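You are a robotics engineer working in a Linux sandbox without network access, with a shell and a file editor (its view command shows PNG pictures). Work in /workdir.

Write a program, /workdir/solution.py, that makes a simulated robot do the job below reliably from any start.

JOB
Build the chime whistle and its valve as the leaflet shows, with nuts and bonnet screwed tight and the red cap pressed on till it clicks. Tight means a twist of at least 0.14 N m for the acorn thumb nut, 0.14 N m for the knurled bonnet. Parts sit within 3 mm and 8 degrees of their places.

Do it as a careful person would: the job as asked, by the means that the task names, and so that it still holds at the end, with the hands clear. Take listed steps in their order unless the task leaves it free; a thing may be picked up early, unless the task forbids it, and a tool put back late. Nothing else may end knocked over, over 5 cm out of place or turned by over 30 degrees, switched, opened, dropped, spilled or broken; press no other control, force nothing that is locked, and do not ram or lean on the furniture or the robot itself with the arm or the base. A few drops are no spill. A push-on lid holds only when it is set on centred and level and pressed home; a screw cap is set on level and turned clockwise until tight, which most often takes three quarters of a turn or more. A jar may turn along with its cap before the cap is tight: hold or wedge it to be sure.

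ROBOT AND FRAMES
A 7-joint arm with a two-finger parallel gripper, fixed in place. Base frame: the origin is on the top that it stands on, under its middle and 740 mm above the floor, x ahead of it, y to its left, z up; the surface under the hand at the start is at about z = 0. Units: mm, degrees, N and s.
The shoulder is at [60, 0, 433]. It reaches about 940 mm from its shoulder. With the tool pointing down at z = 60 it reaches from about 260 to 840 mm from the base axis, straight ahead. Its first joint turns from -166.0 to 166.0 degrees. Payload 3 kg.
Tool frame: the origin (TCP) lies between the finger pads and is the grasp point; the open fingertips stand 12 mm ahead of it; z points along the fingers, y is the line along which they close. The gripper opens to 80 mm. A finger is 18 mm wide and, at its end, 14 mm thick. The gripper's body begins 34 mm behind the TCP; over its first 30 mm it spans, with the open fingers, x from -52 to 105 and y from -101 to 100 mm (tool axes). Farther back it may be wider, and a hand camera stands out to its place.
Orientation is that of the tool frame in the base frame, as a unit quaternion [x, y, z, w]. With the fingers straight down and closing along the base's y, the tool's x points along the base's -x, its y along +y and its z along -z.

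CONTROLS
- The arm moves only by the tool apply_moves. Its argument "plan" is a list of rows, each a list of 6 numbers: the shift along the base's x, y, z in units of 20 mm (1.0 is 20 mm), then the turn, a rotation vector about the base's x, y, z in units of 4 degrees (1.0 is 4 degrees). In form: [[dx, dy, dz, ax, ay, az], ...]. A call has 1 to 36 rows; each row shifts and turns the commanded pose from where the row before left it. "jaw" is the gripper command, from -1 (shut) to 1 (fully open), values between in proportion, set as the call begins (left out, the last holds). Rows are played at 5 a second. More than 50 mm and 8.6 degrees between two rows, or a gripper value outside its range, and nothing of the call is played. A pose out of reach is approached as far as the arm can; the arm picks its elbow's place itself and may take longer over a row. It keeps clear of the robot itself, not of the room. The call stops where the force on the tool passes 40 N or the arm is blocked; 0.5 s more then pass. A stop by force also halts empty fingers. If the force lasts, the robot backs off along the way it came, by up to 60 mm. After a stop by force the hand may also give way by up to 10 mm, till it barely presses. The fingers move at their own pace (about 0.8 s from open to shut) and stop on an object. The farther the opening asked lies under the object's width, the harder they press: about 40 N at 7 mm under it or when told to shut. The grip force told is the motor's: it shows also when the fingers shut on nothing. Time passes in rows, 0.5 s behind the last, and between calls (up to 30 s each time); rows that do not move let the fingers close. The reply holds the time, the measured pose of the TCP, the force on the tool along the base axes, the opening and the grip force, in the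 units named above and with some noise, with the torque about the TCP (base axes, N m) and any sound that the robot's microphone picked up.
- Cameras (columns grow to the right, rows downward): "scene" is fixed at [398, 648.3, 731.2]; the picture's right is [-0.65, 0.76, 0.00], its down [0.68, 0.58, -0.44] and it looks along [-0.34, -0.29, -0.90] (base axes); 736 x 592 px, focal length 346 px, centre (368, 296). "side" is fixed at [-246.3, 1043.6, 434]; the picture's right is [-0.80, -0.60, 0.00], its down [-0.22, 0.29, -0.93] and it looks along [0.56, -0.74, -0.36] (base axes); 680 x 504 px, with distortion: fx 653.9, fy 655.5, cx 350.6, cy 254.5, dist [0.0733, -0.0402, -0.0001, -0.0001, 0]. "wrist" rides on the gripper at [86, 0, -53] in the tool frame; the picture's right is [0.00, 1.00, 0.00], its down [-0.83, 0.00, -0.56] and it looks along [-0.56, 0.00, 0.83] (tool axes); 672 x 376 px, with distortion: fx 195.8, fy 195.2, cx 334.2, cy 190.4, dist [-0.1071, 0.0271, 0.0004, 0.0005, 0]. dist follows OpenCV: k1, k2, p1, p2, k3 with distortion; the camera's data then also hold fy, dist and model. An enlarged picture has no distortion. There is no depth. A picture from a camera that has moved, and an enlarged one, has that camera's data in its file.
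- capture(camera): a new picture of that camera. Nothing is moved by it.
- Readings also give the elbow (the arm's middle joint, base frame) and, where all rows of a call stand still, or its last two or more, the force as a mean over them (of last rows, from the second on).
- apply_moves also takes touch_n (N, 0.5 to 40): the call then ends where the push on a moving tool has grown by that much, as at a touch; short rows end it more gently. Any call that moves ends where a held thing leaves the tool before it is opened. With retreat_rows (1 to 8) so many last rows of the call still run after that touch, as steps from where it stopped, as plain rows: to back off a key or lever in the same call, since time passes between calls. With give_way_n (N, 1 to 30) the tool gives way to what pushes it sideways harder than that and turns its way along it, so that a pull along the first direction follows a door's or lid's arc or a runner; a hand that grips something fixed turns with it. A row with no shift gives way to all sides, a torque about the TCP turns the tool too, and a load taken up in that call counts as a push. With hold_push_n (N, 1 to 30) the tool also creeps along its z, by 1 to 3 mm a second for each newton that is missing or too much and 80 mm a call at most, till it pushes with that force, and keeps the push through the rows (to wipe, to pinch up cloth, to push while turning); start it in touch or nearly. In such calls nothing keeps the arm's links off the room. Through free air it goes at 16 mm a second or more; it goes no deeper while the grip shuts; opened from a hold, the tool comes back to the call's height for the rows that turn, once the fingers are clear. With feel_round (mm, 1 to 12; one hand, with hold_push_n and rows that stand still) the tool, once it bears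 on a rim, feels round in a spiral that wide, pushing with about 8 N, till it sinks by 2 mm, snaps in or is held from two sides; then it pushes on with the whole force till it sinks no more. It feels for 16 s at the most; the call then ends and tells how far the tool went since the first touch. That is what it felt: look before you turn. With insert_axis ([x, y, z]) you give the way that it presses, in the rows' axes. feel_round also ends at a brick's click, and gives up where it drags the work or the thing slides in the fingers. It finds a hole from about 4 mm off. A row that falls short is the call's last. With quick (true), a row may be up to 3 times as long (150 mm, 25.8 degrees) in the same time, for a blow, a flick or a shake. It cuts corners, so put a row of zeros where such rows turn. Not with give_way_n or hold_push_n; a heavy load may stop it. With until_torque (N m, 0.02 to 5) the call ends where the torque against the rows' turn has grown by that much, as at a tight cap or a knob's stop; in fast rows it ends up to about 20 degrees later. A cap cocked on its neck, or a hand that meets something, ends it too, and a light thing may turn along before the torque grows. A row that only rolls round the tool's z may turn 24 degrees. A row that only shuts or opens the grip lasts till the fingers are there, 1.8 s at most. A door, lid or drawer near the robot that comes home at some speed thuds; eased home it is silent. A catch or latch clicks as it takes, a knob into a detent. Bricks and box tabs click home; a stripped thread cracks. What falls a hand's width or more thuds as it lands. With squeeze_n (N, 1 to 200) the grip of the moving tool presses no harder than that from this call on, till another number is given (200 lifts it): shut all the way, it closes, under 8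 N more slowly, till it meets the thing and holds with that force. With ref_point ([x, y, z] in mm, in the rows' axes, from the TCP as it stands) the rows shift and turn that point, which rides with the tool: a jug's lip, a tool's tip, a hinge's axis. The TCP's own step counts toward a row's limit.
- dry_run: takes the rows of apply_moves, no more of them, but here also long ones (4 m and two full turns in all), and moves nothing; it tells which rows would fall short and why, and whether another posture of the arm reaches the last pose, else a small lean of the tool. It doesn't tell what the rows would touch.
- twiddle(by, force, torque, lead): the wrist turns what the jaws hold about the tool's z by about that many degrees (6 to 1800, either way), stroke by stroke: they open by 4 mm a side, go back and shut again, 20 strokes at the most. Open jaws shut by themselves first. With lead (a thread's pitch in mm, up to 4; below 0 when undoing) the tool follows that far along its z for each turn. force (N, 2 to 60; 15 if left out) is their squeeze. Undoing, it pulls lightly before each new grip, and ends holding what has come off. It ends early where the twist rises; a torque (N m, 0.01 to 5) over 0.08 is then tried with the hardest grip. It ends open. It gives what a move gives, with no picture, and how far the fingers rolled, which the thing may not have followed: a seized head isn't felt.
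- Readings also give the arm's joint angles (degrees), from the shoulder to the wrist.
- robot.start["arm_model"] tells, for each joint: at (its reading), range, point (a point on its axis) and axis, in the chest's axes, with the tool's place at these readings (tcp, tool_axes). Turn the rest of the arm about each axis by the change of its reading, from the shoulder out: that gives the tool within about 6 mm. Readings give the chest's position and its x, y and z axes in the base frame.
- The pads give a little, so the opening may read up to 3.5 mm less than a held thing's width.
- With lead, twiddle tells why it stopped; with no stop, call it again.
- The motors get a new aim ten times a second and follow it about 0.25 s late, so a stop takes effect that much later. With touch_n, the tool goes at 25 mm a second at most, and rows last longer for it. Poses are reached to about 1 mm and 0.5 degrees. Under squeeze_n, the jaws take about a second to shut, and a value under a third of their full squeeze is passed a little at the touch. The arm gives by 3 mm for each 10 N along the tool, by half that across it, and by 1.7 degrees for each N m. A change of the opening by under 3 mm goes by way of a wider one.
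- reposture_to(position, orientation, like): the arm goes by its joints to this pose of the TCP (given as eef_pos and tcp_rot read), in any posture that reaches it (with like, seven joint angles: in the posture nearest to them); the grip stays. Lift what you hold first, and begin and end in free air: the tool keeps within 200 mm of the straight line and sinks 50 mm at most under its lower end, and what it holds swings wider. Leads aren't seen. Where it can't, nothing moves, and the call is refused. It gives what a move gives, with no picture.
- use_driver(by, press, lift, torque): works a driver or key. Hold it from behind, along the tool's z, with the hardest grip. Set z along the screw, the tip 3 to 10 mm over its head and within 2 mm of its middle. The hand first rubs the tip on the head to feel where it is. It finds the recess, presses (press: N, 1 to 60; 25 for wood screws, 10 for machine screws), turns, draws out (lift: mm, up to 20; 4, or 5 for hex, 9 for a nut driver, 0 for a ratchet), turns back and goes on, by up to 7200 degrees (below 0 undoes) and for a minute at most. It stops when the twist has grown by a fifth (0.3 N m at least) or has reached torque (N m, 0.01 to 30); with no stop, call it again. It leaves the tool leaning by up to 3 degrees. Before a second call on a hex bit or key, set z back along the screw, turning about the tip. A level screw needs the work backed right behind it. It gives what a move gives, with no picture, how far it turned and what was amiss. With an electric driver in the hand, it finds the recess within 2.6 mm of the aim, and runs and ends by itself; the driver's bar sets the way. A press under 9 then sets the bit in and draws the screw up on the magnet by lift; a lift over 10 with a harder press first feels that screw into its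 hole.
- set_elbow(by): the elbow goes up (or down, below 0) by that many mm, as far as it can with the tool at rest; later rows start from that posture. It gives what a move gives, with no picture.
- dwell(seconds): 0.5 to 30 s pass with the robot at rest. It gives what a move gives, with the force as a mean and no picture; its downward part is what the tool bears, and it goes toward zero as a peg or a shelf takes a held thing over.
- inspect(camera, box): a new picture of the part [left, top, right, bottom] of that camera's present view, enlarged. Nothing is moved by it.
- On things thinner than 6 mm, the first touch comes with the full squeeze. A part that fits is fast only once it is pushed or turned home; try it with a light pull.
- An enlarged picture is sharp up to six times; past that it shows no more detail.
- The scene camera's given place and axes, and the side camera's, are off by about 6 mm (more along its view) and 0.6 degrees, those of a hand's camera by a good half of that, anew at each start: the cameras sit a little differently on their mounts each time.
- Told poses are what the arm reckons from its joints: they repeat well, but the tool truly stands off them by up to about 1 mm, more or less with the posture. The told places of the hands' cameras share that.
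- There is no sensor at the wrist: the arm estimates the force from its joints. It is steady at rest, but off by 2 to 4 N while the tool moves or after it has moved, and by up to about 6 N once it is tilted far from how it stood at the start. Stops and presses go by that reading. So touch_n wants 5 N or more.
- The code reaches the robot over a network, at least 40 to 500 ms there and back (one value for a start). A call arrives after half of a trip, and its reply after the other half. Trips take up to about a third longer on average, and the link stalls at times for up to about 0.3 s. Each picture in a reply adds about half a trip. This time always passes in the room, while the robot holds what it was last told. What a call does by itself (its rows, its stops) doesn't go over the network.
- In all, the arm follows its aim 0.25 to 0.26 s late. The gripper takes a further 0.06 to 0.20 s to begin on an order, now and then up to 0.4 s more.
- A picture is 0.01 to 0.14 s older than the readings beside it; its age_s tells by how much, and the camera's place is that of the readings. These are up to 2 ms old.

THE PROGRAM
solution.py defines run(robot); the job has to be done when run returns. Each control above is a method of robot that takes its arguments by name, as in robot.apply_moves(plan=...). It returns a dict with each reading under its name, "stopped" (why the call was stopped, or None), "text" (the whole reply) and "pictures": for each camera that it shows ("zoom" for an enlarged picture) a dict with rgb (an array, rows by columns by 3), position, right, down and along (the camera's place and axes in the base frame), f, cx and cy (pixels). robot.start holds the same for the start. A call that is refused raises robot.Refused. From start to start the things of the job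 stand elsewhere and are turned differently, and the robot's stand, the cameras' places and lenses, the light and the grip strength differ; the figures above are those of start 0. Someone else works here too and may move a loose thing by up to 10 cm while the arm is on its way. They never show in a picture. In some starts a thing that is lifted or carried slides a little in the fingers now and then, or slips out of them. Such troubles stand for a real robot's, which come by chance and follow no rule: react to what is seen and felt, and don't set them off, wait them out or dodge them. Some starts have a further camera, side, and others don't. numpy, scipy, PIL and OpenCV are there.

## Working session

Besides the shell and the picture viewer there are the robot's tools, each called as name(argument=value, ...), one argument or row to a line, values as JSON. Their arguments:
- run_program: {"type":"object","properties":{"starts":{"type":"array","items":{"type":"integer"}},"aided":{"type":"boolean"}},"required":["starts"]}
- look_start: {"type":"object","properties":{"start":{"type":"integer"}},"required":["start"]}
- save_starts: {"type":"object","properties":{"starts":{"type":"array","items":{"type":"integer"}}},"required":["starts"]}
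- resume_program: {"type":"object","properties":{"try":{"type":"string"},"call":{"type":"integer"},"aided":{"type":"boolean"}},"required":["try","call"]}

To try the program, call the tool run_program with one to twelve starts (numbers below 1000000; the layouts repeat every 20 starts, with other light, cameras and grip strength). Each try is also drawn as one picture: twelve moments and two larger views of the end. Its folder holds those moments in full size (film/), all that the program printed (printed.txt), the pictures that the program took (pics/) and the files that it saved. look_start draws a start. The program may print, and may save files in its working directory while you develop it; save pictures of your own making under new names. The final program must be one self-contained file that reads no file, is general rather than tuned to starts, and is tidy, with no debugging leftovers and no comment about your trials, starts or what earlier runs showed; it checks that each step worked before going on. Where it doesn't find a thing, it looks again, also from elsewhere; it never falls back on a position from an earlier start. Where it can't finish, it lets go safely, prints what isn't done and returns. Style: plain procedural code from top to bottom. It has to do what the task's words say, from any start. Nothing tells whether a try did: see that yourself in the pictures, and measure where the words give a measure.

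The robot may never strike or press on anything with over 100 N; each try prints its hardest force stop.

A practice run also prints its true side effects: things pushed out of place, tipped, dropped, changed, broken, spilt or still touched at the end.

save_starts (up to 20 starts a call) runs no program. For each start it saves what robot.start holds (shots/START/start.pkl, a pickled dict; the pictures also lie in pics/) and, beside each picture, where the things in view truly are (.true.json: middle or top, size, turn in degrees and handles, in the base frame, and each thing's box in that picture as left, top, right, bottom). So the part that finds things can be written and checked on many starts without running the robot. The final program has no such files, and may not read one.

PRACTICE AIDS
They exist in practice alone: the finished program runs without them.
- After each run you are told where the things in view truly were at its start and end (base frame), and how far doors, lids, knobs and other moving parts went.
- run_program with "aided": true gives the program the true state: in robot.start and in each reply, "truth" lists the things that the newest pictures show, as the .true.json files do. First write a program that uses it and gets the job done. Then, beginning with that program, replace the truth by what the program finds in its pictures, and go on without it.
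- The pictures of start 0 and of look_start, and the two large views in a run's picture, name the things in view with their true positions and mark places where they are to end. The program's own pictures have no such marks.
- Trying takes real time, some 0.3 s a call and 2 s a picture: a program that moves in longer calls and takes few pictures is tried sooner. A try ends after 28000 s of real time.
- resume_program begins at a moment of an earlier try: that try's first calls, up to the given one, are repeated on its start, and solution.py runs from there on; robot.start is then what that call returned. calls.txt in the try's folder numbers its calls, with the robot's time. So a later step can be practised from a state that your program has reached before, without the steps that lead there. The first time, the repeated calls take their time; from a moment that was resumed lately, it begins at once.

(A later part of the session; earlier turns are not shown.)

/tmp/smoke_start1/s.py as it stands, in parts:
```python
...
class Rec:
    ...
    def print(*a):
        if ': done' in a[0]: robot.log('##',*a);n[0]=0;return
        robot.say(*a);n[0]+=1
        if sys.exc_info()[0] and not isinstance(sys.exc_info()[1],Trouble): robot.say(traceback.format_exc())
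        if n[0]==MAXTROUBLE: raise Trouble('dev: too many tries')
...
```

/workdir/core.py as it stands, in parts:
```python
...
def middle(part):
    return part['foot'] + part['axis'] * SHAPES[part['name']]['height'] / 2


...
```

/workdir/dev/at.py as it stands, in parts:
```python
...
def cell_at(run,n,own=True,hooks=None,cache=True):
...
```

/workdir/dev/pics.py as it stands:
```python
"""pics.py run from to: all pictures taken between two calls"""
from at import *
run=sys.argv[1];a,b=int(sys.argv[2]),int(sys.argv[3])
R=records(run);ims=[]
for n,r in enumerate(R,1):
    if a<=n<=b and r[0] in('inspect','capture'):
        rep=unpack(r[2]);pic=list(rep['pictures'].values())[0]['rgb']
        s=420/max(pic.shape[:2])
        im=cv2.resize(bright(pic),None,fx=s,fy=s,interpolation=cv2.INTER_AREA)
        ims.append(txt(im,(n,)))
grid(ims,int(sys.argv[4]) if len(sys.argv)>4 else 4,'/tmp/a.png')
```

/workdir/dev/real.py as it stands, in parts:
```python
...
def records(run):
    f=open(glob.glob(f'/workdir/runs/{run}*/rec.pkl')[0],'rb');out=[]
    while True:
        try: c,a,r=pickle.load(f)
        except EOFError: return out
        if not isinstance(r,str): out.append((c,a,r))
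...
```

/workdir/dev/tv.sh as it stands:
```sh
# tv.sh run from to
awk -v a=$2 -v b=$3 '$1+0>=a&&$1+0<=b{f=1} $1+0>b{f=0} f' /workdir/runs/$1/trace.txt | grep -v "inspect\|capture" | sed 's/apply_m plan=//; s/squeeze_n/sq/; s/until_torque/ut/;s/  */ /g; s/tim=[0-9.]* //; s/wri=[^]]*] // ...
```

View /tmp/b.png

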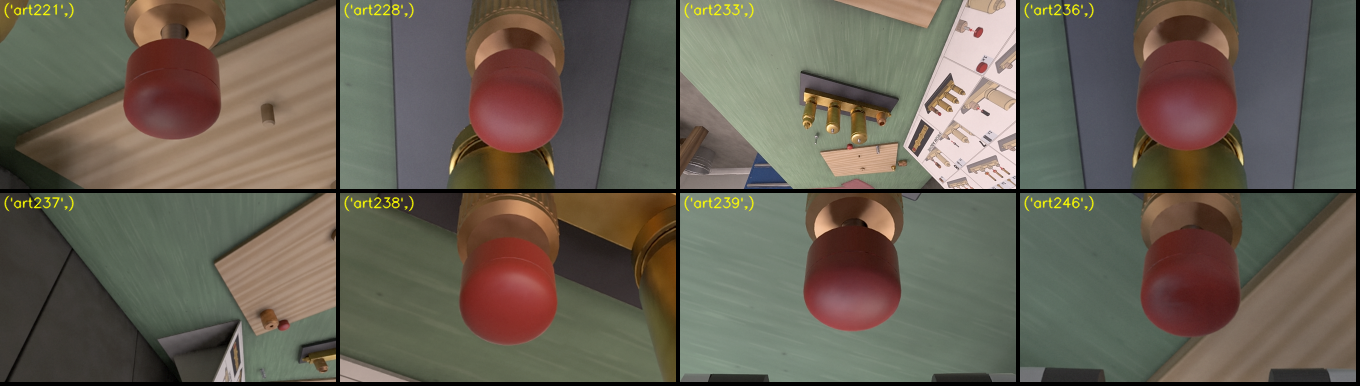

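View /tmp/a.png

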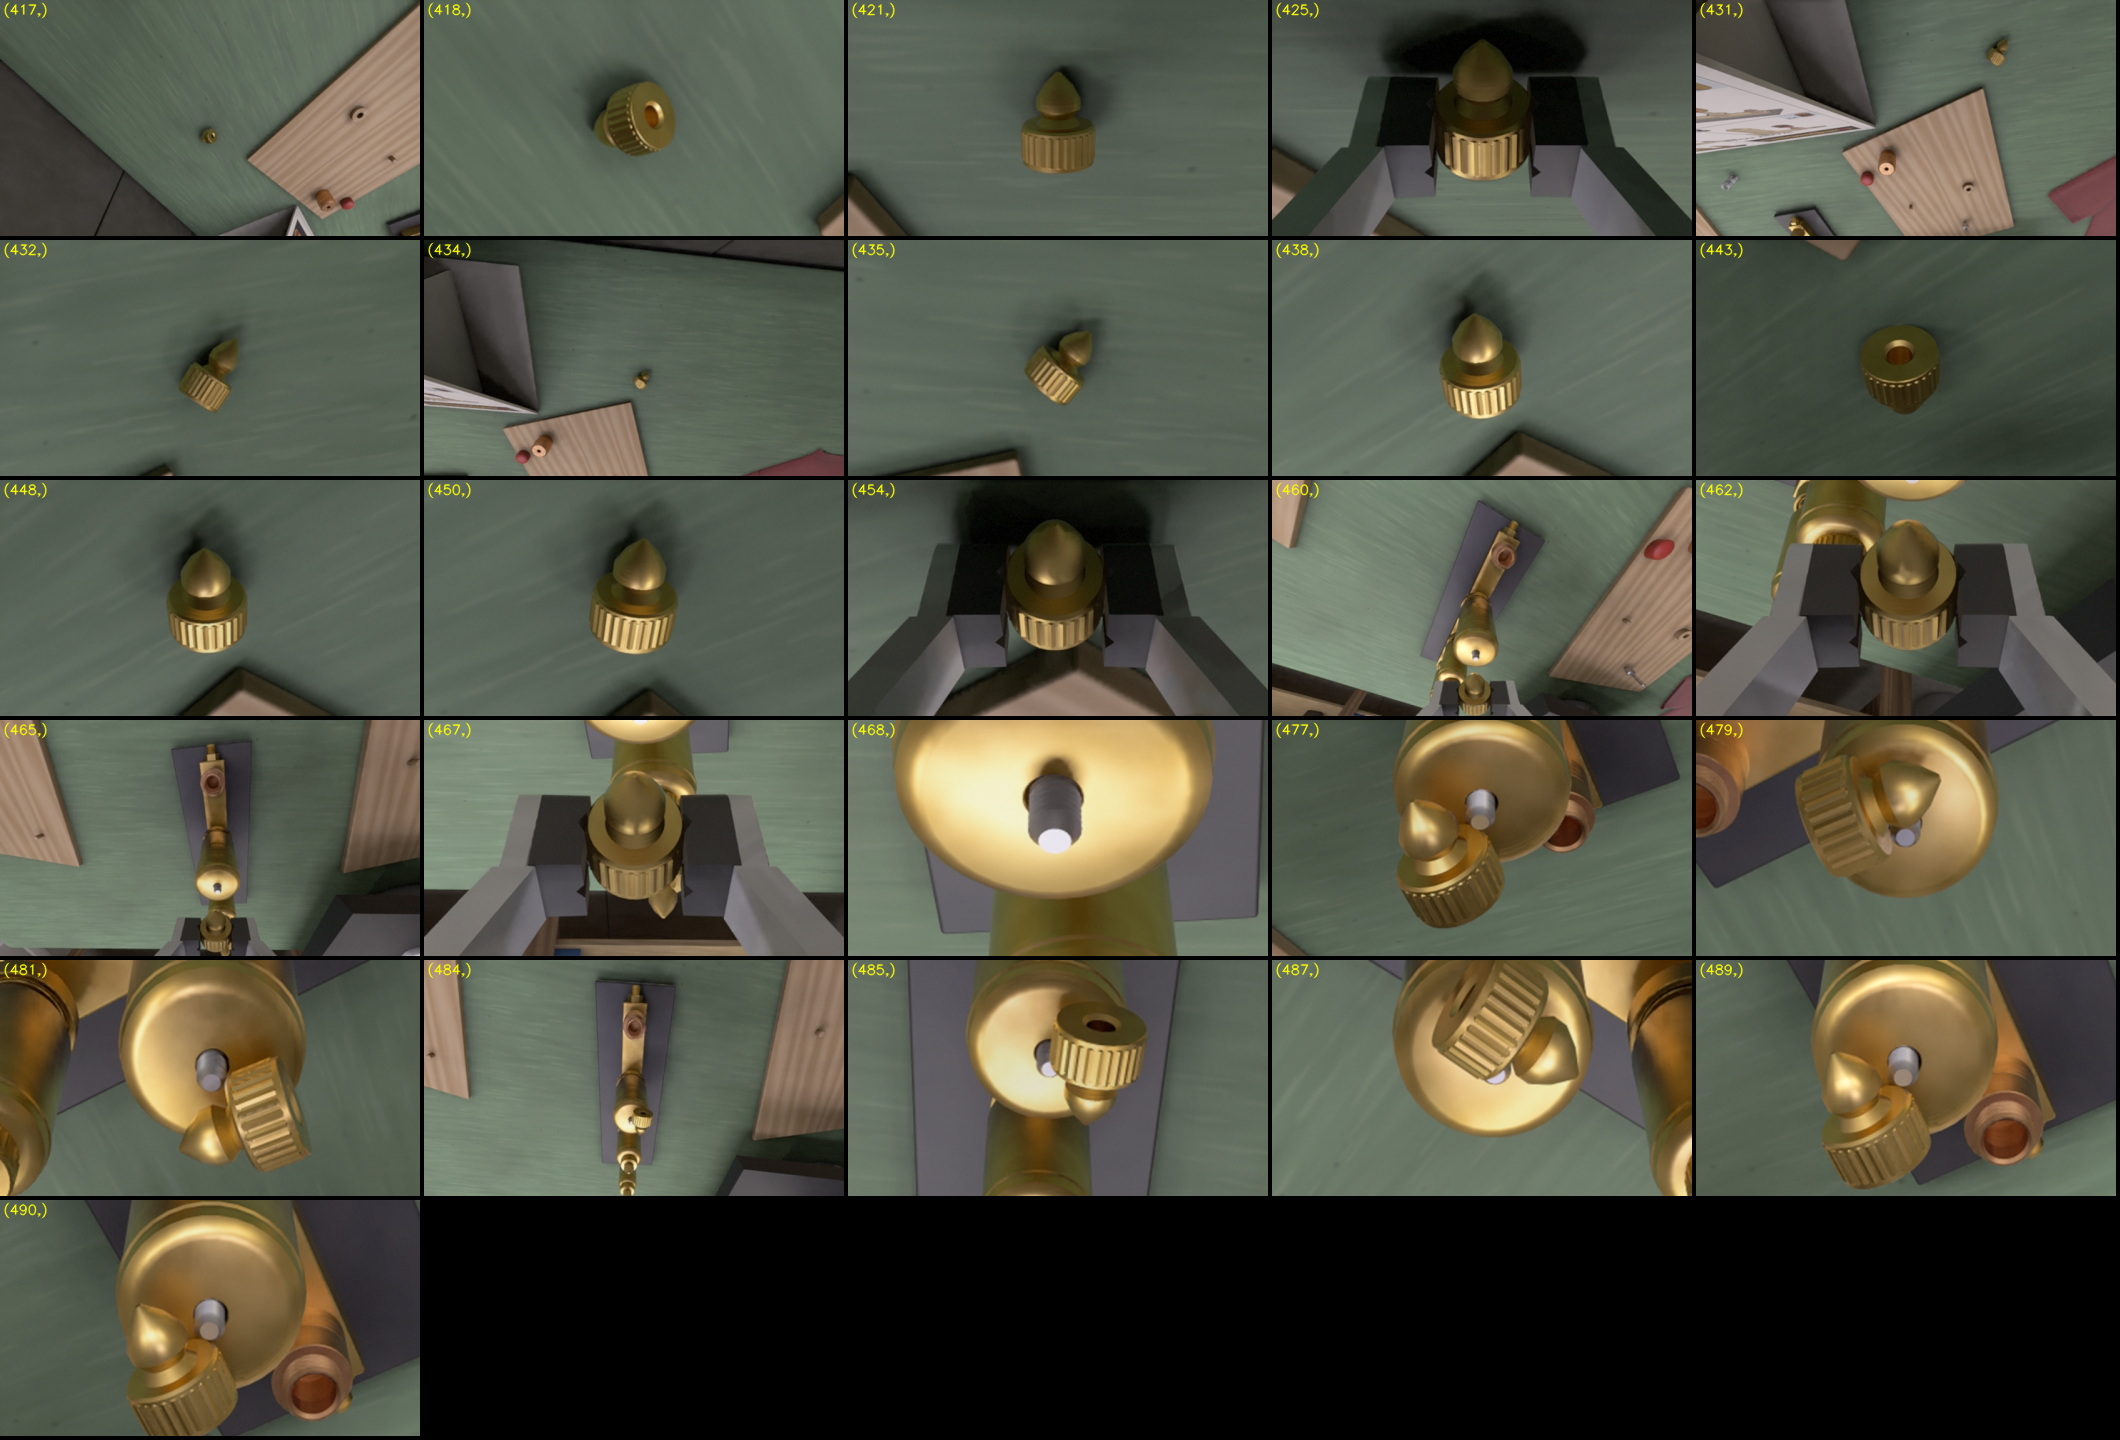

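```bash
cd /workdir; cat > /tmp/t.py <<'EOF'
from at import *
run='028_start237';R=records(run)
def hooks(m,rb):
    oc=m.confirm
    def confirm(cell,part):
        s=oc(cell,part)
        f=lambda p:p and (p['name'],middle(p).round(1),p['axis'].round(2),round(p['merit'],2))
        T=[(t['centre'],t['tilt']) for t in rb.truth if 'nut' in t['name'] and t['centre'][2]<50]
        print(rb.n,f(part),'->',f(s),T);pickle.dump((dict(cell,robot=None),part,s),open(f'/tmp/c_{rb.n}.pkl','wb'))
        return s
    m.confirm=confirm
    ot=m.take
    def take(cell,part,plan):
        ot(cell,part,plan);h=cell['held'];print('take',rb.n,plan['key'],h['foot'].round(1),h['axis'].round(2),h['look']['foot'].round(1),h['look']['axis'].round(2),h['look']['support'])
    m.take=take
    oh=m.check_hold
    def ch(cell):
        s=oh(cell);h=cell['held'];print('hold',rb.n,s,h['foot'].round(1),h['axis'].round(2),h['look']['support']);return s
    m.check_hold=ch
cell_at(run,472,hooks=hooks)
EOF
dev/py /tmp/t.py
```

```text
398 ('nut', array([499.2, 125.4,   8.3]), array([ 0.82,  0.3 , -0.49]), np.float64(0.71)) -> ('nut', array([500.3, 125.1,   8.2]), array([ 0.83,  0.31, -0.45]), np.float64(0.75)) [([499.0, 124.0, 8.0], 117)]
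take 403 (128, (6, 20.2), 0, 8) [-6.5  0.1  4. ] [0.79 0.   0.62] [-6.4  0.1  4. ] [0.81 0.   0.59] 0.776198225236964
420 ('nut', array([526.3, -25.3,   8.3]), array([ 0.88,  0.01, -0.48]), np.float64(0.75)) -> ('nut', array([526.3, -24.8,   8.1]), array([ 0.9 ,  0.01, -0.45]), np.float64(0.71)) [([526.0, -25.0, 8.0], 117)]
take 425 (104, (6, 20.2), 0, 6) [-5.7  0.   4.4] [0.97 0.   0.24] [-6.4  0.   4.9] [0.98 0.   0.22] 0.7387656946815274
nut on the large bell: the nut slipped out of the fingers
437 ('nut', array([531.5,  27.2,   8.1]), array([ 0.71, -0.57, -0.43]), np.float64(0.61)) -> ('nut', array([521.6,  34.4,   8.1]), array([-0.7 ,  0.56, -0.45]), np.float64(0.58)) [([531.0, 27.0, 10.0], 90)]
442 ('nut', array([521.6,  34.4,   8.1]), array([-0.7 ,  0.56, -0.45]), np.float64(0.58)) -> ('nut', array([530.1,  27.9,   8.1]), array([ 0.73, -0.53, -0.44]), np.float64(0.67)) [([531.0, 27.0, 10.0], 90)]
447 ('nut', array([530.1,  27.9,   8.1]), array([ 0.73, -0.53, -0.44]), np.float64(0.67)) -> ('nut', array([526. ,  30.5,  12.5]), array([ 0., -0.,  1.]), np.float64(0.55)) [([531.0, 27.0, 10.0], 90)]
449 ('nut', array([526. ,  30.5,  12.5]), array([ 0., -0.,  1.]), np.float64(0.55)) -> ('nut', array([525.4,  30.7,  12.5]), array([-0., -0.,  1.]), np.float64(0.56)) [([531.0, 27.0, 10.0], 90)]
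take 454 (0, (10.3, 20.2), 0, 6) [ 0.1  0.5 16.5] [ 0.   -0.01 -1.  ] [ 0.2  0.5 16.3] [ 0.01 -0.01 -1.  ] 0.4738650930629854
hold 461 4.127122924252217 [ 4.2  0.3 15.8] [ 0.   -0.01 -1.  ] 0.3925355181742677
hold 466 1.4292373352705106 [ 5.3  0.2 14.8] [ 0.02 -0.01 -1.  ] 0.4035000511756552
```

```bash
cd /workdir; cat > /tmp/t.py <<'EOF'
from at import *
from collections import Counter
out={}
for d in sorted(glob.glob('runs/02[0-9]_*')):
    run=os.path.basename(d)
    try: R=records(run)
    except Exception as e: continue
    seen=set();last={}
    for c,a,r in R:
        for t in r.get('truth',[]) or []:
            if 'tilt' in t and t['tilt']>3 and t['centre'][2]<32 and 'manifold' not in t['name']:
                key=(t['name'],tuple(t['centre']),t['tilt']);last[key]=last.get(key,0)+1
    for (n,c,t),k in last.items():
        if k>8: out.setdefault(n,[]).append((t,int(c[2])))
for n,v in out.items(): print(n,sorted(Counter(v).items()))
EOF
dev/py /tmp/t.py; cd /workdir; W=170 sh dev/tv.sh 028_start233 440 545 | grep -v TEXT | cut -c1-150; dev/py dev/pics.py 028_start233 445 505 5
```

```text
small whistle spindle [((94, 9), 5)]
valve plunger [((97, 6), 7)]
small whistle bell [((90, 13), 8)]
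large steam chamber [((45, 13), 1), ((53, 14), 3)]
large whistle spindle [((97, 12), 10), ((99, 20), 1)]
large whistle bell [((89, 19), 1), ((90, 18), 3), ((90, 19), 5)]
middle whistle bell [((90, 15), 3), ((90, 16), 1), ((90, 26), 1)]
valve spring [((90, 6), 7)]
knurled bonnet [((89, 13), 1), ((90, 13), 4)]
small steam chamber [((65, 11), 1)]
acorn thumb nut [((90, 10), 1), ((117, 8), 10), ((119, 8), 1)]
middle steam chamber [((63, 13), 1)]
middle whistle spindle [((96, 10), 2)]
440 3x[ 0. 0. 65. 0. 0. 0.] -> eef=[471.5 -666.7 84.0] for=[-0.7 -0.6 0.2] ope=18.9 joi=[-59.2 69.5 0.4 61.2 7.0 42.0 -80.9]
441 2x[ 0. 0.1 46.5 0. 0. 0. ] -> eef=[471.4 -666.4 130.5] for=[0.1 0.3 -0.2] ope=18.9 joi=[-59.2 63.1 0.3 66.0 6.9 43.6 -80.7]
442 repostu -> eef=[75.2 -631.2 130.0] for=[-0.9 0.4 -2.4] ope=18.9 joi=[-88.6 44.2 -0.1 98.0 0.2 47.5 -178.7]
443 2x[ 0. -0. -45. 0. 0. 0.] -> eef=[74.6 -631.1 85.0] for=[-0.7 -0.3 -1.7] ope=18.9 joi=[-88.7 49.7 0.0 95.9 0.0 43.9 -178.6]
444 3x[ 0. 0. -50. 0. 0. 0.] -> eef=[74.8 -631.9 36.1] for=[-1.4 -0.3 -1.6] ope=18.9 joi=[-88.8 56.3 0.2 92.2 -0.2 41.0 -178.4]
445 4x[ 0. 0. -15. 0. 0. 0.] touch_n=8 -> eef=[74.7 -631.4 20.3] for=[-1.5 -0.5 -1.9] ope=18.9 joi=[-88.9 58.5 0.2 90.8 -0.3 40.2 -178.4]
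446 1x[0. 0. 0. 0. 0. 0.] jaw=-0.24 -> eef=[74.7 -631.3 20.3] for=[-1.5 -0.7 -1.4] ope=29.8 joi=[-88.9 58.5 0.2 90.8 -0.3 40.2 -178.4]
447 2x[ 0. 0. 20. 0. 0. 0.] -> eef=[74.7 -631.1 39.7] for=[-1.8 -1.1 -0.5] ope=29.8 joi=[-89.0 55.8 0.3 92.6 -0.4 41.1 -178.3]
448 6x[ 0. 0. 93. 0. 0. 0.] -> eef=[75.8 -631.4 133.1] for=[-2.0 -0.8 -1.0] ope=29.8 joi=[-89.3 43.8 0.7 98.3 -0.6 47.5 -178.1]
449 2x[ 0. 0. 20. 0. 0. 0.] -> eef=[75.1 -631.6 153.3] for=[-1.4 -0.1 -1.7] ope=29.8 joi=[-89.3 41.5 0.8 98.9 -0.6 49.2 -178.1]
450 4x[ 0. 0. 30. 0. 0. 0.] -> eef=[75.3 -631.3 183.3] for=[-1.7 0.1 -0.5] ope=29.8 joi=[-89.4 38.1 0.9 99.6 -0.6 51.9 -178.1]
451 1x[0. 0. 0. 0. 0. 0.] jaw=1.0 -> eef=[75.3 -631.3 183.1] for=[-1.5 0.0 -0.7] ope=79.6 joi=[-89.4 38.1 0.9 99.6 -0.6 51.9 -178.1]
452 repostu -> eef=[76.3 -694.4 285.8] for=[-1.5 0.1 -1.4] ope=79.6 joi=[-89.4 40.7 1.1 78.3 -0.9 71.1 -179.4]
455 repostu -> eef=[80.6 -686.8 178.5] for=[-1.5 0.2 0.0] ope=79.6 joi=[-85.0 40.7 -3.3 100.1 -0.3 32.5 -84.1]
456 repostu -> eef=[74.1 -628.3 125.1] for=[0.2 -0.5 -0.3] ope=79.6 joi=[-80.4 40.9 -6.9 121.4 5.0 -5.5 6.9]
457 4x[ -0. -0. -40.7 0. 0. 0. ] jaw=-0.09 -> eef=[73.9 -627.7 83.4] for=[-0.2 0.6 0.0] ope=36.1 joi=[-81.8 47.2 -5.5 118.3 5.0 -8.9 7.0]
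459 3x[ -0.5 -0.2 -49.5 4.1 -1.5 -1.7] -> eef=[73.2 -628.9 34.5] for=[-0.5 0.5 0.0] ope=36.1 joi=[-83.9 54.1 -3.6 112.1 5.4 -5.8 7.7]
460 6x[ 0. 0. -16. 0. 0. 0.] touch_n=10 -> eef=[73.7 -628.5 18.3] for=[0.2 -0.2 -0.6] ope=36.1 joi=[-84.0 56.6 -3.5 110.4 5.4 -6.4 7.7]
461 1x[0. 0. 0. 0. 0. 0.] jaw=-1.0 -> eef=[73.6 -628.4 18.1] for=[0.3 -0.1 -0.8] ope=19.1 joi=[-84.0 56.6 -3.5 110.4 5.4 -6.4 7.7]
463 3x[ 0. 0. 65. 0. 0. 0.] -> eef=[73.3 -628.3 83.1] for=[0.1 0.2 -1.1] ope=19.1 joi=[-84.1 46.4 -4.3 116.8 0.0 -2.6 12.1]
464 4x[ -0.2 0.1 114.6 0. 0. 0. ] -> eef=[72.9 -628.0 198.4] for=[0.1 -0.5 0.1] ope=19.1 joi=[-82.6 29.6 -5.9 123.4 0.1 7.7 11.3]
465 repostu -> eef=[136.0 -485.3 144.1] for=[-2.3 -0.7 -0.5] ope=19.1 joi=[-85.5 36.1 -1.2 111.3 18.3 67.5 17.6]
466 repostu -> eef=[226.2 -395.6 298.6] for=[-2.1 -0.5 -1.4] ope=19.1 joi=[-85.7 42.9 0.4 98.9 38.0 128.1 23.0]
467 4x[ 0. -0. -40. 0. 0. 0.] -> eef=[226.3 -395.8 259.0] for=[-2.7 0.5 -1.9] ope=19.1 joi=[-85.3 47.7 0.2 96.7 37.0 125.8 20.9]
469 2x[ 0. 0. 20. 0. 0. 0.] -> eef=[226.0 -395.5 278.6] for=[-3.2 0.8 -0.6] ope=19.1 joi=[-85.3 45.3 0.0 97.9 37.5 127.0 21.8]
470 3x[ 0. 0. 10. 0. 0. 0.] -> eef=[226.3 -395.3 289.0] for=[-3.0 -0.1 -1.5] ope=19.1 joi=[-85.4 44.1 0.0 98.3 37.9 127.8 22.1]
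471 repostu -> eef=[257.9 -493.6 374.8] for=[0.0 -0.5 -1.3] ope=19.1 joi=[-62.2 5.6 -7.4 118.5 5.1 65.0 -158.9]
474 repostu -> eef=[143.3 -394.4 273.5] for=[0.9 -1.2 -2.0] ope=19.1 joi=[-49.9 11.9 -4.6 139.8 -57.5 80.2 -79.9]
475 repostu -> eef=[230.7 -379.8 258.9] for=[1.2 0.1 0.6] ope=19.1 joi=[-36.7 18.1 -2.4 161.1 -119.8 94.8 -0.5]
476 3x[ 0. 0. -0. 0. 0. 0.] -> eef=[230.7 -379.9 259.1] for=[1.5 -0.1 0.7] ope=19.1 joi=[-36.7 18.0 -2.4 161.1 -119.8 94.8 -0.6]
478 2x[ 0. 0. 20. 0. 0. 0.] -> eef=[230.6 -380.4 278.9] for=[0.6 1.4 0.2] ope=19.1 joi=[-36.7 13.0 -3.0 162.9 -120.6 93.2 -3.3]
479 3x[ 0. 0. 10. 0. 0. 0.] -> eef=[230.7 -380.1 289.3] for=[1.2 0.3 -0.3] ope=19.1 joi=[-36.7 10.5 -3.3 163.8 -120.9 92.5 -4.8]
480 repostu -> eef=[184.4 -335.0 290.9] for=[1.2 -1.4 -0.4] ope=19.1 joi=[-38.8 -5.2 -5.5 157.0 -67.6 70.8 39.7]
481 repostu -> eef=[314.8 -321.6 375.6] for=[-1.7 0.4 -0.8] ope=19.1 joi=[-45.1 -21.0 -3.5 150.3 -14.5 48.9 84.2]
484 repostu -> eef=[252.5 -350.7 289.7] for=[-2.3 -0.5 -2.0] ope=19.1 joi=[-63.4 13.6 -3.4 123.3 11.3 87.5 52.2]
485 repostu -> eef=[226.0 -394.9 258.8] for=[-3.5 0.5 -1.5] ope=19.1 joi=[-86.0 47.8 1.1 96.7 36.5 125.6 21.0]
486 3x[ 0. -0. -0. 0. 0. 0.] -> eef=[226.3 -395.4 259.0] for=[-3.3 0.4 -1.8] ope=19.1 joi=[-86.0 47.8 1.1 96.6 36.5 125.6 21.1]
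488 2x[ 0. 0. 20. 0. 0. 0.] -> eef=[226.6 -395.3 278.5] for=[-2.4 0.7 -2.3] ope=18.9 joi=[-85.9 45.3 0.9 97.8 37.0 126.8 21.9]
489 3x[ 0. 0. 10. 0. 0. 0.] -> eef=[226.3 -395.1 289.0] for=[-2.3 0.2 -2.7] ope=18.9 joi=[-85.9 44.0 0.9 98.4 37.3 127.4 22.4]
490 repostu -> eef=[209.4 -406.3 303.0] for=[-3.1 0.8 -2.6] ope=18.9 joi=[-81.9 16.9 0.4 118.5 24.8 90.9 -44.7]
491 repostu -> eef=[179.8 -441.8 375.5] for=[-1.2 0.7 -1.3] ope=18.9 joi=[-75.7 -9.9 -2.1 138.2 11.1 54.9 -111.0]
494 repostu -> eef=[101.0 -346.1 265.7] for=[1.9 -0.2 -2.0] ope=18.9 joi=[-60.7 4.0 2.0 149.7 -54.6 75.3 -55.8]
495 repostu -> eef=[230.3 -380.2 258.4] for=[1.7 0.1 0.6] ope=18.9 joi=[-41.3 18.2 1.7 161.2 -120.6 96.1 -0.8]
496 3x[ 0. 0. -0. 0. 0. 0.] -> eef=[229.9 -380.4 258.5] for=[1.6 0.0 0.2] ope=18.9 joi=[-41.4 18.1 1.7 161.1 -120.5 96.0 -0.9]
498 2x[ 0. 0. 20. 0. 0. 0.] -> eef=[230.3 -380.2 278.2] for=[1.7 1.2 0.6] ope=18.9 joi=[-41.3 13.1 1.3 163.0 -121.0 94.2 -3.5]
499 3x[ 0. 0. 10. 0. 0. 0.] -> eef=[230.0 -380.1 289.0] for=[1.1 1.0 0.9] ope=18.9 joi=[-41.3 10.5 1.1 163.9 -121.3 93.1 -5.0]
500 repostu -> eef=[102.3 -302.6 278.3] for=[0.4 -0.8 -2.4] ope=18.9 joi=[-54.5 -10.4 -1.7 162.1 -56.4 68.7 -24.9]
501 repostu -> eef=[185.4 -348.8 375.3] for=[-1.1 0.2 -0.5] ope=18.9 joi=[-70.3 -31.5 -2.0 160.4 7.7 43.6 -44.1]
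## nut on the middle bell: the seat of the nut could not be measured
504 repostu -> eef=[210.2 -367.6 307.1] for=[-2.2 -0.1 -1.6] ope=18.9 joi=[-75.8 8.3 -2.7 128.4 22.1 84.8 -11.3]
505 repostu -> eef=[226.6 -394.5 259.0] for=[-2.8 1.1 -1.6] ope=18.9 joi=[-84.9 47.9 -0.1 96.6 37.0 126.2 20.7]
506 3x[ 0. -0. -0. 0. 0. 0.] -> eef=[226.7 -394.5 259.0] for=[-2.6 1.3 -1.6] ope=18.9 joi=[-84.9 47.8 -0.1 96.6 37.0 126.2 20.7]
508 2x[ 0. 0. 20. 0. 0. 0.] -> eef=[226.4 -394.6 279.3] for=[-1.8 0.1 -1.7] ope=18.9 joi=[-84.9 45.3 -0.3 97.8 37.5 127.3 21.6]
509 3x[ 0. 0. 10. 0. 0. 0.] -> eef=[226.5 -394.6 289.1] for=[-2.6 -0.9 -2.1] ope=18.9 joi=[-84.9 44.1 -0.4 98.3 37.7 128.0 22.0]
510 repostu -> eef=[286.4 -425.2 273.4] for=[-1.8 -0.4 -2.2] ope=18.9 joi=[-68.1 35.9 -0.8 94.5 15.2 106.4 -87.5]
511 repostu -> eef=[403.0 -491.1 343.1] for=[-1.7 0.1 -1.2] ope=18.9 joi=[-53.1 27.7 0.8 90.4 -8.1 85.0 -197.0]
514 repostu -> eef=[230.1 -443.3 284.9] for=[2.2 -0.8 0.5] ope=18.9 joi=[-45.1 22.8 -0.8 125.8 -63.7 89.8 -99.0]
515 repostu -> eef=[229.7 -380.2 258.9] for=[1.0 0.8 0.7] ope=18.9 joi=[-38.7 18.0 -0.7 161.1 -119.9 95.2 -0.9]
516 3x[ 0. 0. -0. 0. 0. 0.] -> eef=[229.7 -380.3 259.0] for=[1.1 0.8 0.8] ope=18.9 joi=[-38.7 18.0 -0.7 161.1 -119.9 95.2 -0.9]
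518 2x[ 0. 0. 20. 0. 0. 0.] -> eef=[229.9 -380.1 279.0] for=[1.7 0.9 0.3] ope=18.9 joi=[-38.6 13.2 -1.1 162.8 -120.4 93.9 -3.2]
519 3x[ 0. 0. 10. 0. 0. 0.] -> eef=[230.1 -380.0 288.4] for=[2.5 1.3 1.1] ope=18.9 joi=[-38.6 10.9 -1.3 163.6 -120.7 93.2 -4.5]
520 repostu -> eef=[171.0 -404.2 293.1] for=[0.2 -1.8 -1.5] ope=18.9 joi=[-45.3 9.3 -6.4 139.6 -59.7 79.3 -92.7]
521 repostu -> eef=[304.8 -482.6 374.8] for=[-0.3 -0.7 -1.1] ope=18.9 joi=[-62.3 7.8 -0.9 115.3 0.1 67.1 -180.2]
524 repostu -> eef=[251.7 -422.9 275.5] for=[-0.7 -0.2 -2.2] ope=18.9 joi=[-73.2 27.9 -0.8 105.8 18.4 96.7 -79.8]
525 repostu -> eef=[226.4 -394.4 259.0] for=[-3.7 1.9 -1.8] ope=18.9 joi=[-85.3 47.9 0.3 96.6 36.8 126.1 20.5]
526 3x[ 0. -0. -0. 0. 0. 0.] -> eef=[226.4 -394.4 259.0] for=[-3.9 2.0 -2.0] ope=18.9 joi=[-85.3 47.9 0.3 96.6 36.7 126.0 20.5]
528 2x[ 0. 0. 20. 0. 0. 0.] -> eef=[226.4 -394.4 279.2] for=[-3.8 0.6 -2.1] ope=18.9 joi=[-85.2 45.3 0.2 97.9 37.3 127.2 21.4]
529 3x[ 0. 0. 10. 0. 0. 0.] -> eef=[226.2 -394.7 289.3] for=[-3.0 -0.2 -1.4] ope=18.9 joi=[-85.2 44.1 0.1 98.3 37.6 127.8 21.8]
530 repostu -> eef=[172.1 -539.4 342.9] for=[-1.2 1.5 -1.7] ope=18.9 joi=[-78.0 16.3 -5.7 108.5 17.3 74.8 -147.8]
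533 repostu -> eef=[95.7 -396.8 261.7] for=[0.6 -1.5 -2.8] ope=18.9 joi=[-56.4 17.2 -5.2 134.9 -51.1 84.7 -74.4]
534 repostu -> eef=[231.0 -379.8 258.8] for=[2.1 -0.2 1.0] ope=18.9 joi=[-38.0 17.9 -1.3 161.2 -120.0 94.9 -0.5]
535 3x[ 0. 0. -0. 0. 0. 0.] -> eef=[230.7 -380.0 258.9] for=[1.9 -0.4 1.2] ope=18.9 joi=[-38.0 17.9 -1.3 161.2 -120.0 94.9 -0.5]
537 2x[ 0. 0. 20. 0. 0. 0.] -> eef=[230.9 -379.8 278.5] for=[2.3 0.2 1.8] ope=18.9 joi=[-38.0 12.9 -1.8 162.9 -120.7 93.2 -3.3]
538 3x[ 0. 0. 10. 0. 0. 0.] -> eef=[231.1 -379.9 288.9] for=[1.5 0.6 1.5] ope=18.9 joi=[-37.9 10.4 -2.0 163.8 -121.0 92.4 -4.7]
539 repostu -> eef=[224.2 -321.1 287.1] for=[0.6 -0.5 -1.3] ope=18.9 joi=[-36.4 -4.5 -0.4 158.9 -74.4 70.3 51.8]
540 repostu -> eef=[354.3 -260.1 343.6] for=[0.1 -0.3 0.0] ope=18.9 joi=[-45.1 -19.4 11.5 154.3 -27.9 47.3 108.0]
## nut on the middle bell: the seat of the nut could not be measured
543 repostu -> eef=[270.4 -318.4 273.7] for=[-1.1 -1.4 -3.3] ope=18.9 joi=[-61.4 14.3 2.1 125.4 5.1 86.6 63.9]
544 repostu -> eef=[226.2 -396.2 258.8] for=[-3.3 -0.2 -2.0] ope=18.9 joi=[-86.4 48.1 1.8 96.2 36.0 125.8 21.3]
545 3x[ 0. -0. -0. 0. 0. 0.] -> eef=[225.8 -395.2 258.9] for=[-3.8 0.3 -2.0] ope=18.9 joi=[-86.5 47.8 1.6 96.7 36.3 125.5 21.2]
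```

View /tmp/a.png

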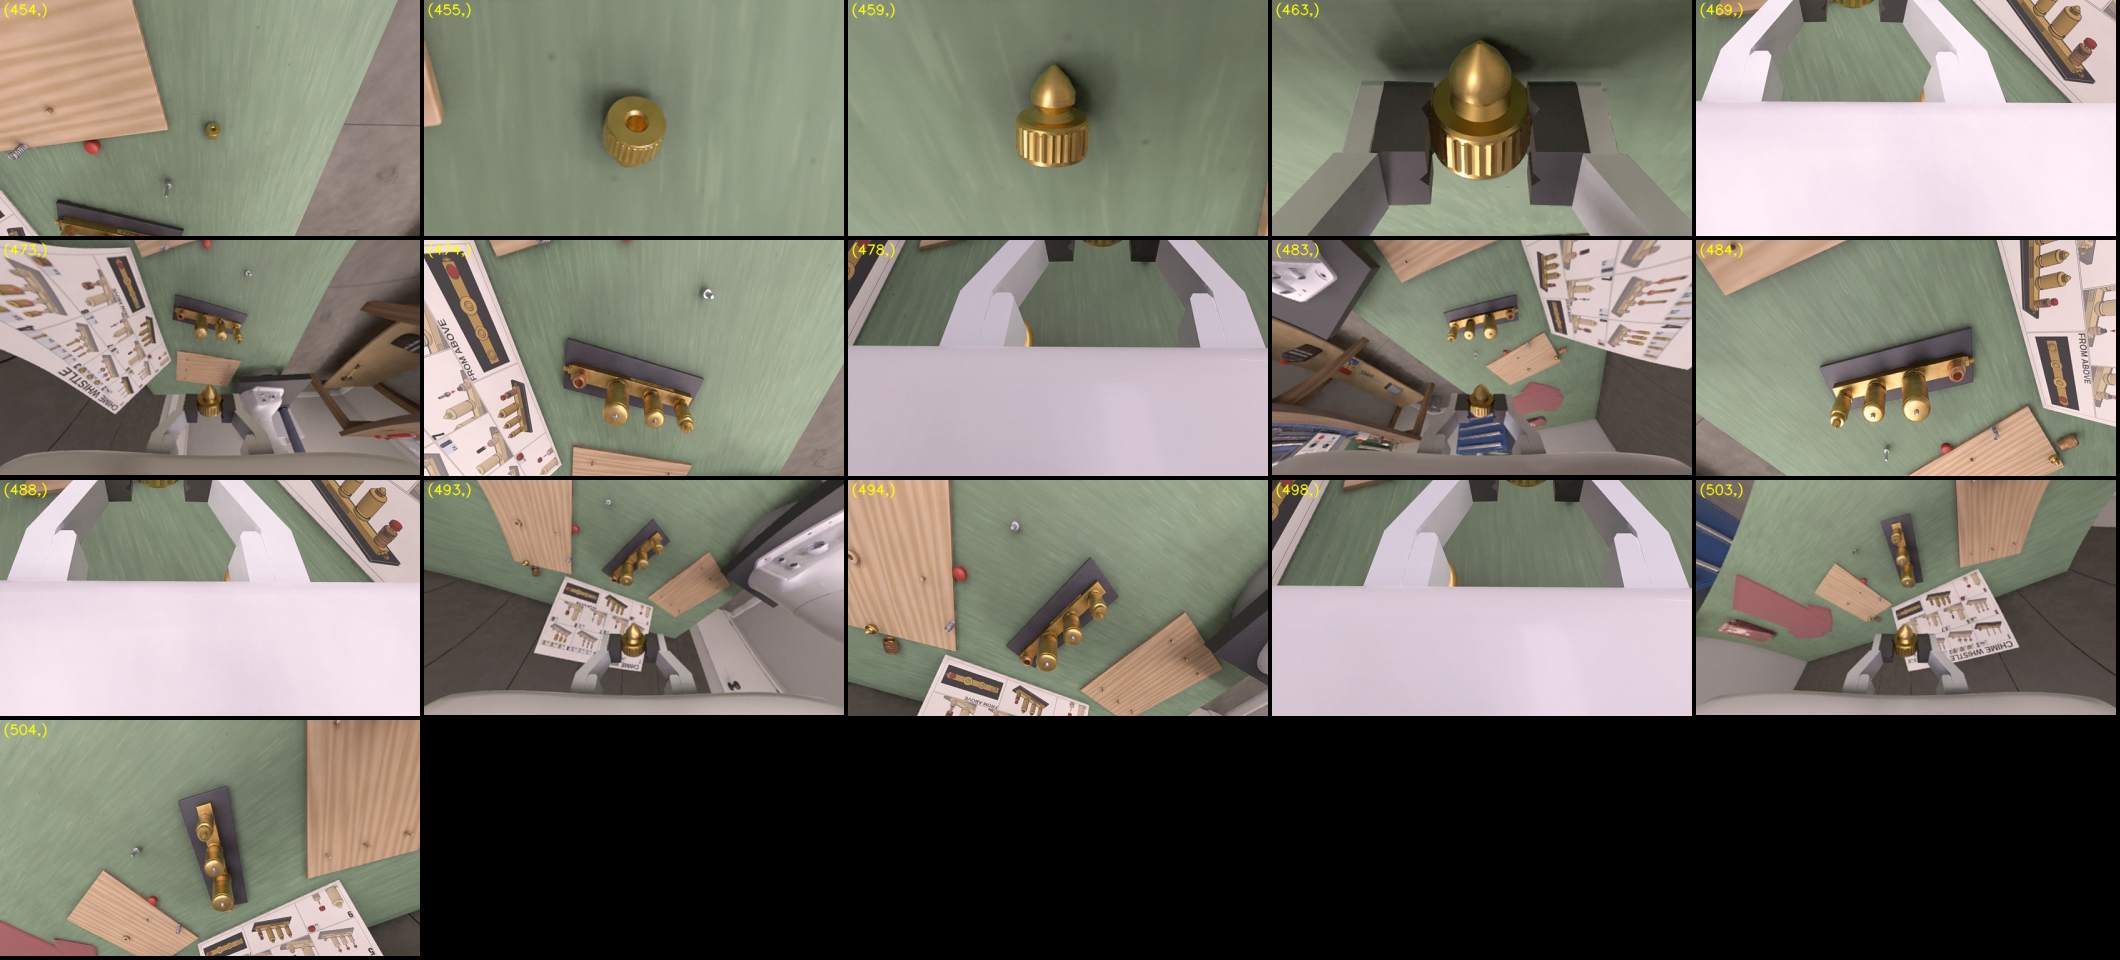

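```bash
cd /workdir; cat > dev/cf.py <<'EOF'
"""cf.py run upto [word]: confirms, takes and holds of the step that contains call upto"""
from at import *
run=sys.argv[1];word=sys.argv[3] if len(sys.argv)>3 else ''
def hooks(m,rb):
    oc=m.confirm
    def confirm(cell,part):
        keep=pickle.dumps((dict(cell,robot=None),part))
        s=oc(cell,part)
        f=lambda p:p and (p['name'],middle(p).round(1).tolist(),p['axis'].round(2).tolist(),round(float(p['merit']),2))
        T=[(t['centre'],t.get('tilt')) for t in rb.truth if np.linalg.norm(np.array(t['centre'])-middle(part))<25]
        print(rb.n,f(part),'->',f(s),T);open(f'/tmp/c_{rb.n}.pkl','wb').write(keep)
        return s
    m.confirm=confirm
    ot=m.take
    def take(cell,part,plan):
        ot(cell,part,plan);h=cell['held'];print('take',rb.n,plan['key'],h['foot'].round(1),h['axis'].round(2),h['look']['foot'].round(1),h['look']['axis'].round(2),round(h['look']['support'],2))
    m.take=take
    oh=m.check_hold
    def ch(cell):
        s=oh(cell);h=cell['held'];print('hold',rb.n,round(s,1),h['foot'].round(1),h['axis'].round(2),round(h['look']['support'],2));return s
    m.check_hold=ch
cell_at(run,int(sys.argv[2]),hooks=hooks)
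EOF
dev/py dev/cf.py 028_start239 830 | cut -c1-220; dev/py dev/pics.py 028_start239 630 700 5
```

```text
642 ('cap', [350.5, 188.9, 11.2], [0.97, 0.25, -0.05], 0.51) -> ('cap', [348.4, 185.2, 11.8], [0.31, -0.94, 0.11], 0.68) []
646 ('cap', [348.4, 185.2, 11.8], [0.31, -0.94, 0.11], 0.68) -> ('cap', [346.0, 187.3, 11.2], [-0.98, 0.2, 0.03], 0.47) []
650 ('cap', [346.0, 187.3, 11.2], [-0.98, 0.2, 0.03], 0.47) -> ('cap', [348.2, 185.3, 17.5], [-0.0, 0.0, -1.0], 0.47) []
654 ('cap', [348.2, 185.3, 17.5], [-0.0, 0.0, -1.0], 0.47) -> ('cap', [346.9, 185.8, 11.0], [-0.11, -0.99, -0.01], 0.58) []
red cap: the cap could not be approached
659 ('cap', [346.9, 185.8, 11.0], [-0.11, -0.99, -0.01], 0.58) -> ('cap', [346.9, 188.2, 11.1], [-0.74, 0.67, -0.03], 0.67) []
663 ('cap', [346.9, 188.2, 11.1], [-0.74, 0.67, -0.03], 0.67) -> ('cap', [348.5, 189.3, 11.1], [0.41, 0.91, -0.02], 0.63) []
667 ('cap', [348.5, 189.3, 11.1], [0.41, 0.91, -0.02], 0.63) -> ('cap', [348.8, 185.8, 11.1], [0.59, -0.81, -0.03], 0.69) []
671 ('cap', [348.8, 185.8, 11.1], [0.59, -0.81, -0.03], 0.69) -> ('cap', [349.2, 187.2, 11.0], [0.97, -0.23, 0.0], 0.48) []
red cap: the cap could not be approached
676 ('cap', [349.2, 187.2, 11.0], [0.97, -0.23, 0.0], 0.48) -> ('cap', [347.5, 187.9, 11.9], [-0.09, 0.99, 0.13], 0.59) []
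680 ('cap', [347.5, 187.9, 11.9], [-0.09, 0.99, 0.13], 0.59) -> ('cap', [347.0, 190.0, 11.1], [-0.51, 0.86, -0.03], 0.52) []
684 ('cap', [347.0, 190.0, 11.1], [-0.51, 0.86, -0.03], 0.52) -> ('cap', [346.7, 185.3, 11.7], [-0.42, -0.9, 0.1], 0.54) []
688 ('cap', [346.7, 185.3, 11.7], [-0.42, -0.9, 0.1], 0.54) -> ('cap', [346.4, 188.9, 11.0], [-0.65, 0.76, 0.0], 0.56) []
red cap: the cap could not be approached
693 ('cap', [346.4, 188.9, 11.0], [-0.65, 0.76, 0.0], 0.56) -> ('cap', [347.3, 185.2, 11.2], [-0.27, -0.96, 0.03], 0.75) []
697 ('cap', [347.3, 185.2, 11.2], [-0.27, -0.96, 0.03], 0.75) -> ('cap', [346.4, 188.5, 11.2], [-0.71, 0.7, 0.03], 0.54) []
702 ('cap', [346.4, 188.5, 11.2], [-0.71, 0.7, 0.03], 0.54) -> ('cap', [347.7, 189.2, 11.0], [-0.15, 0.99, -0.0], 0.57) []
707 ('cap', [347.7, 189.2, 11.0], [-0.15, 0.99, -0.0], 0.57) -> ('cap', [348.1, 186.8, 11.0], [0.66, -0.76, 0.0], 0.51) []
red cap: the cap could not be approached
712 ('cap', [348.1, 186.8, 11.0], [0.66, -0.76, 0.0], 0.51) -> ('cap', [347.5, 185.3, 11.1], [-0.23, -0.97, 0.01], 0.73) []
716 ('cap', [347.5, 185.3, 11.1], [-0.23, -0.97, 0.01], 0.73) -> ('cap', [346.1, 188.7, 11.4], [-0.71, 0.7, 0.05], 0.53) []
721 ('cap', [346.1, 188.7, 11.4], [-0.71, 0.7, 0.05], 0.53) -> ('cap', [348.2, 185.6, 11.3], [-0.18, -0.98, 0.04], 0.54) []
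726 ('cap', [348.2, 185.6, 11.3], [-0.18, -0.98, 0.04], 0.54) -> ('cap', [346.2, 188.4, 11.3], [-0.77, 0.63, 0.04], 0.55) []
red cap: the cap could not be approached
731 ('cap', [346.2, 188.4, 11.3], [-0.77, 0.63, 0.04], 0.55) -> ('cap', [347.4, 188.8, 11.0], [-0.44, 0.9, -0.01], 0.54) []
736 ('cap', [347.4, 188.8, 11.0], [-0.44, 0.9, -0.01], 0.54) -> ('cap', [348.7, 187.0, 11.2], [0.99, -0.12, -0.07], 0.59) []
740 ('cap', [348.7, 187.0, 11.2], [0.99, -0.12, -0.07], 0.59) -> ('cap', [348.2, 185.0, 17.5], [-0.0, 0.0, -1.0], 0.46) []
744 ('cap', [348.2, 185.0, 17.5], [-0.0, 0.0, -1.0], 0.46) -> ('cap', [347.1, 185.5, 11.0], [-0.07, -1.0, -0.01], 0.59) []
red cap: the cap could not be approached
749 ('cap', [347.1, 185.5, 11.0], [-0.07, -1.0, -0.01], 0.59) -> ('cap', [347.3, 188.0, 11.1], [-0.75, 0.66, -0.03], 0.65) []
753 ('cap', [347.3, 188.0, 11.1], [-0.75, 0.66, -0.03], 0.65) -> ('cap', [348.2, 189.1, 11.1], [0.37, 0.93, -0.02], 0.62) []
757 ('cap', [348.2, 189.1, 11.1], [0.37, 0.93, -0.02], 0.62) -> ('cap', [348.8, 186.0, 11.1], [0.59, -0.81, -0.03], 0.71) []
761 ('cap', [348.8, 186.0, 11.1], [0.59, -0.81, -0.03], 0.71) -> ('cap', [347.2, 189.1, 11.8], [-0.27, 0.96, 0.12], 0.44) []
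red cap: the cap could not be approached
767 ('cap', [347.2, 189.1, 11.8], [-0.27, 0.96, 0.12], 0.44) -> ('cap', [347.5, 190.0, 11.1], [-0.53, 0.85, -0.04], 0.54) []
771 ('cap', [347.5, 190.0, 11.1], [-0.53, 0.85, -0.04], 0.54) -> ('cap', [346.2, 187.0, 11.3], [-1.0, -0.01, 0.05], 0.62) []
775 ('cap', [346.2, 187.0, 11.3], [-1.0, -0.01, 0.05], 0.62) -> ('cap', [346.6, 188.5, 7.5], [-0.0, 0.0, 1.0], 0.48) []
779 ('cap', [346.6, 188.5, 7.5], [-0.0, 0.0, 1.0], 0.48) -> ('cap', [347.3, 188.1, 7.5], [0.0, 0.0, -1.0], 0.51) []
783 ('cap', [347.3, 188.1, 7.5], [0.0, 0.0, -1.0], 0.51) -> ('cap', [347.1, 188.7, 7.5], [0.0, -0.0, -1.0], 0.45) []
take 788 (157, (7, 22), np.float64(5.5), 8) [ 3.  -0.1  1.7] [0.39 0.   0.92] [-14.6  -0.1   6.2] [0.43 0.   0.9 ] 0.63
808 ('cap', [414.1, -107.4, 7.5], [0.0, -0.0, -1.0], 0.75) -> ('cap', [412.7, -106.8, 7.5], [0.0, 0.0, -1.0], 0.51) []
take 813 (154, (4, 22), 0, 8) [-1.9  1.   4.7] [0.44 0.   0.9 ] [-2.   1.   4.5] [0.47 0.   0.88] 0.69
830 ('cap', [425.4, -148.6, 7.5], [0.0, 0.0, 1.0], 0.69) -> ('cap', [425.4, -148.9, 7.5], [0.0, 0.0, 1.0], 0.75) []
```

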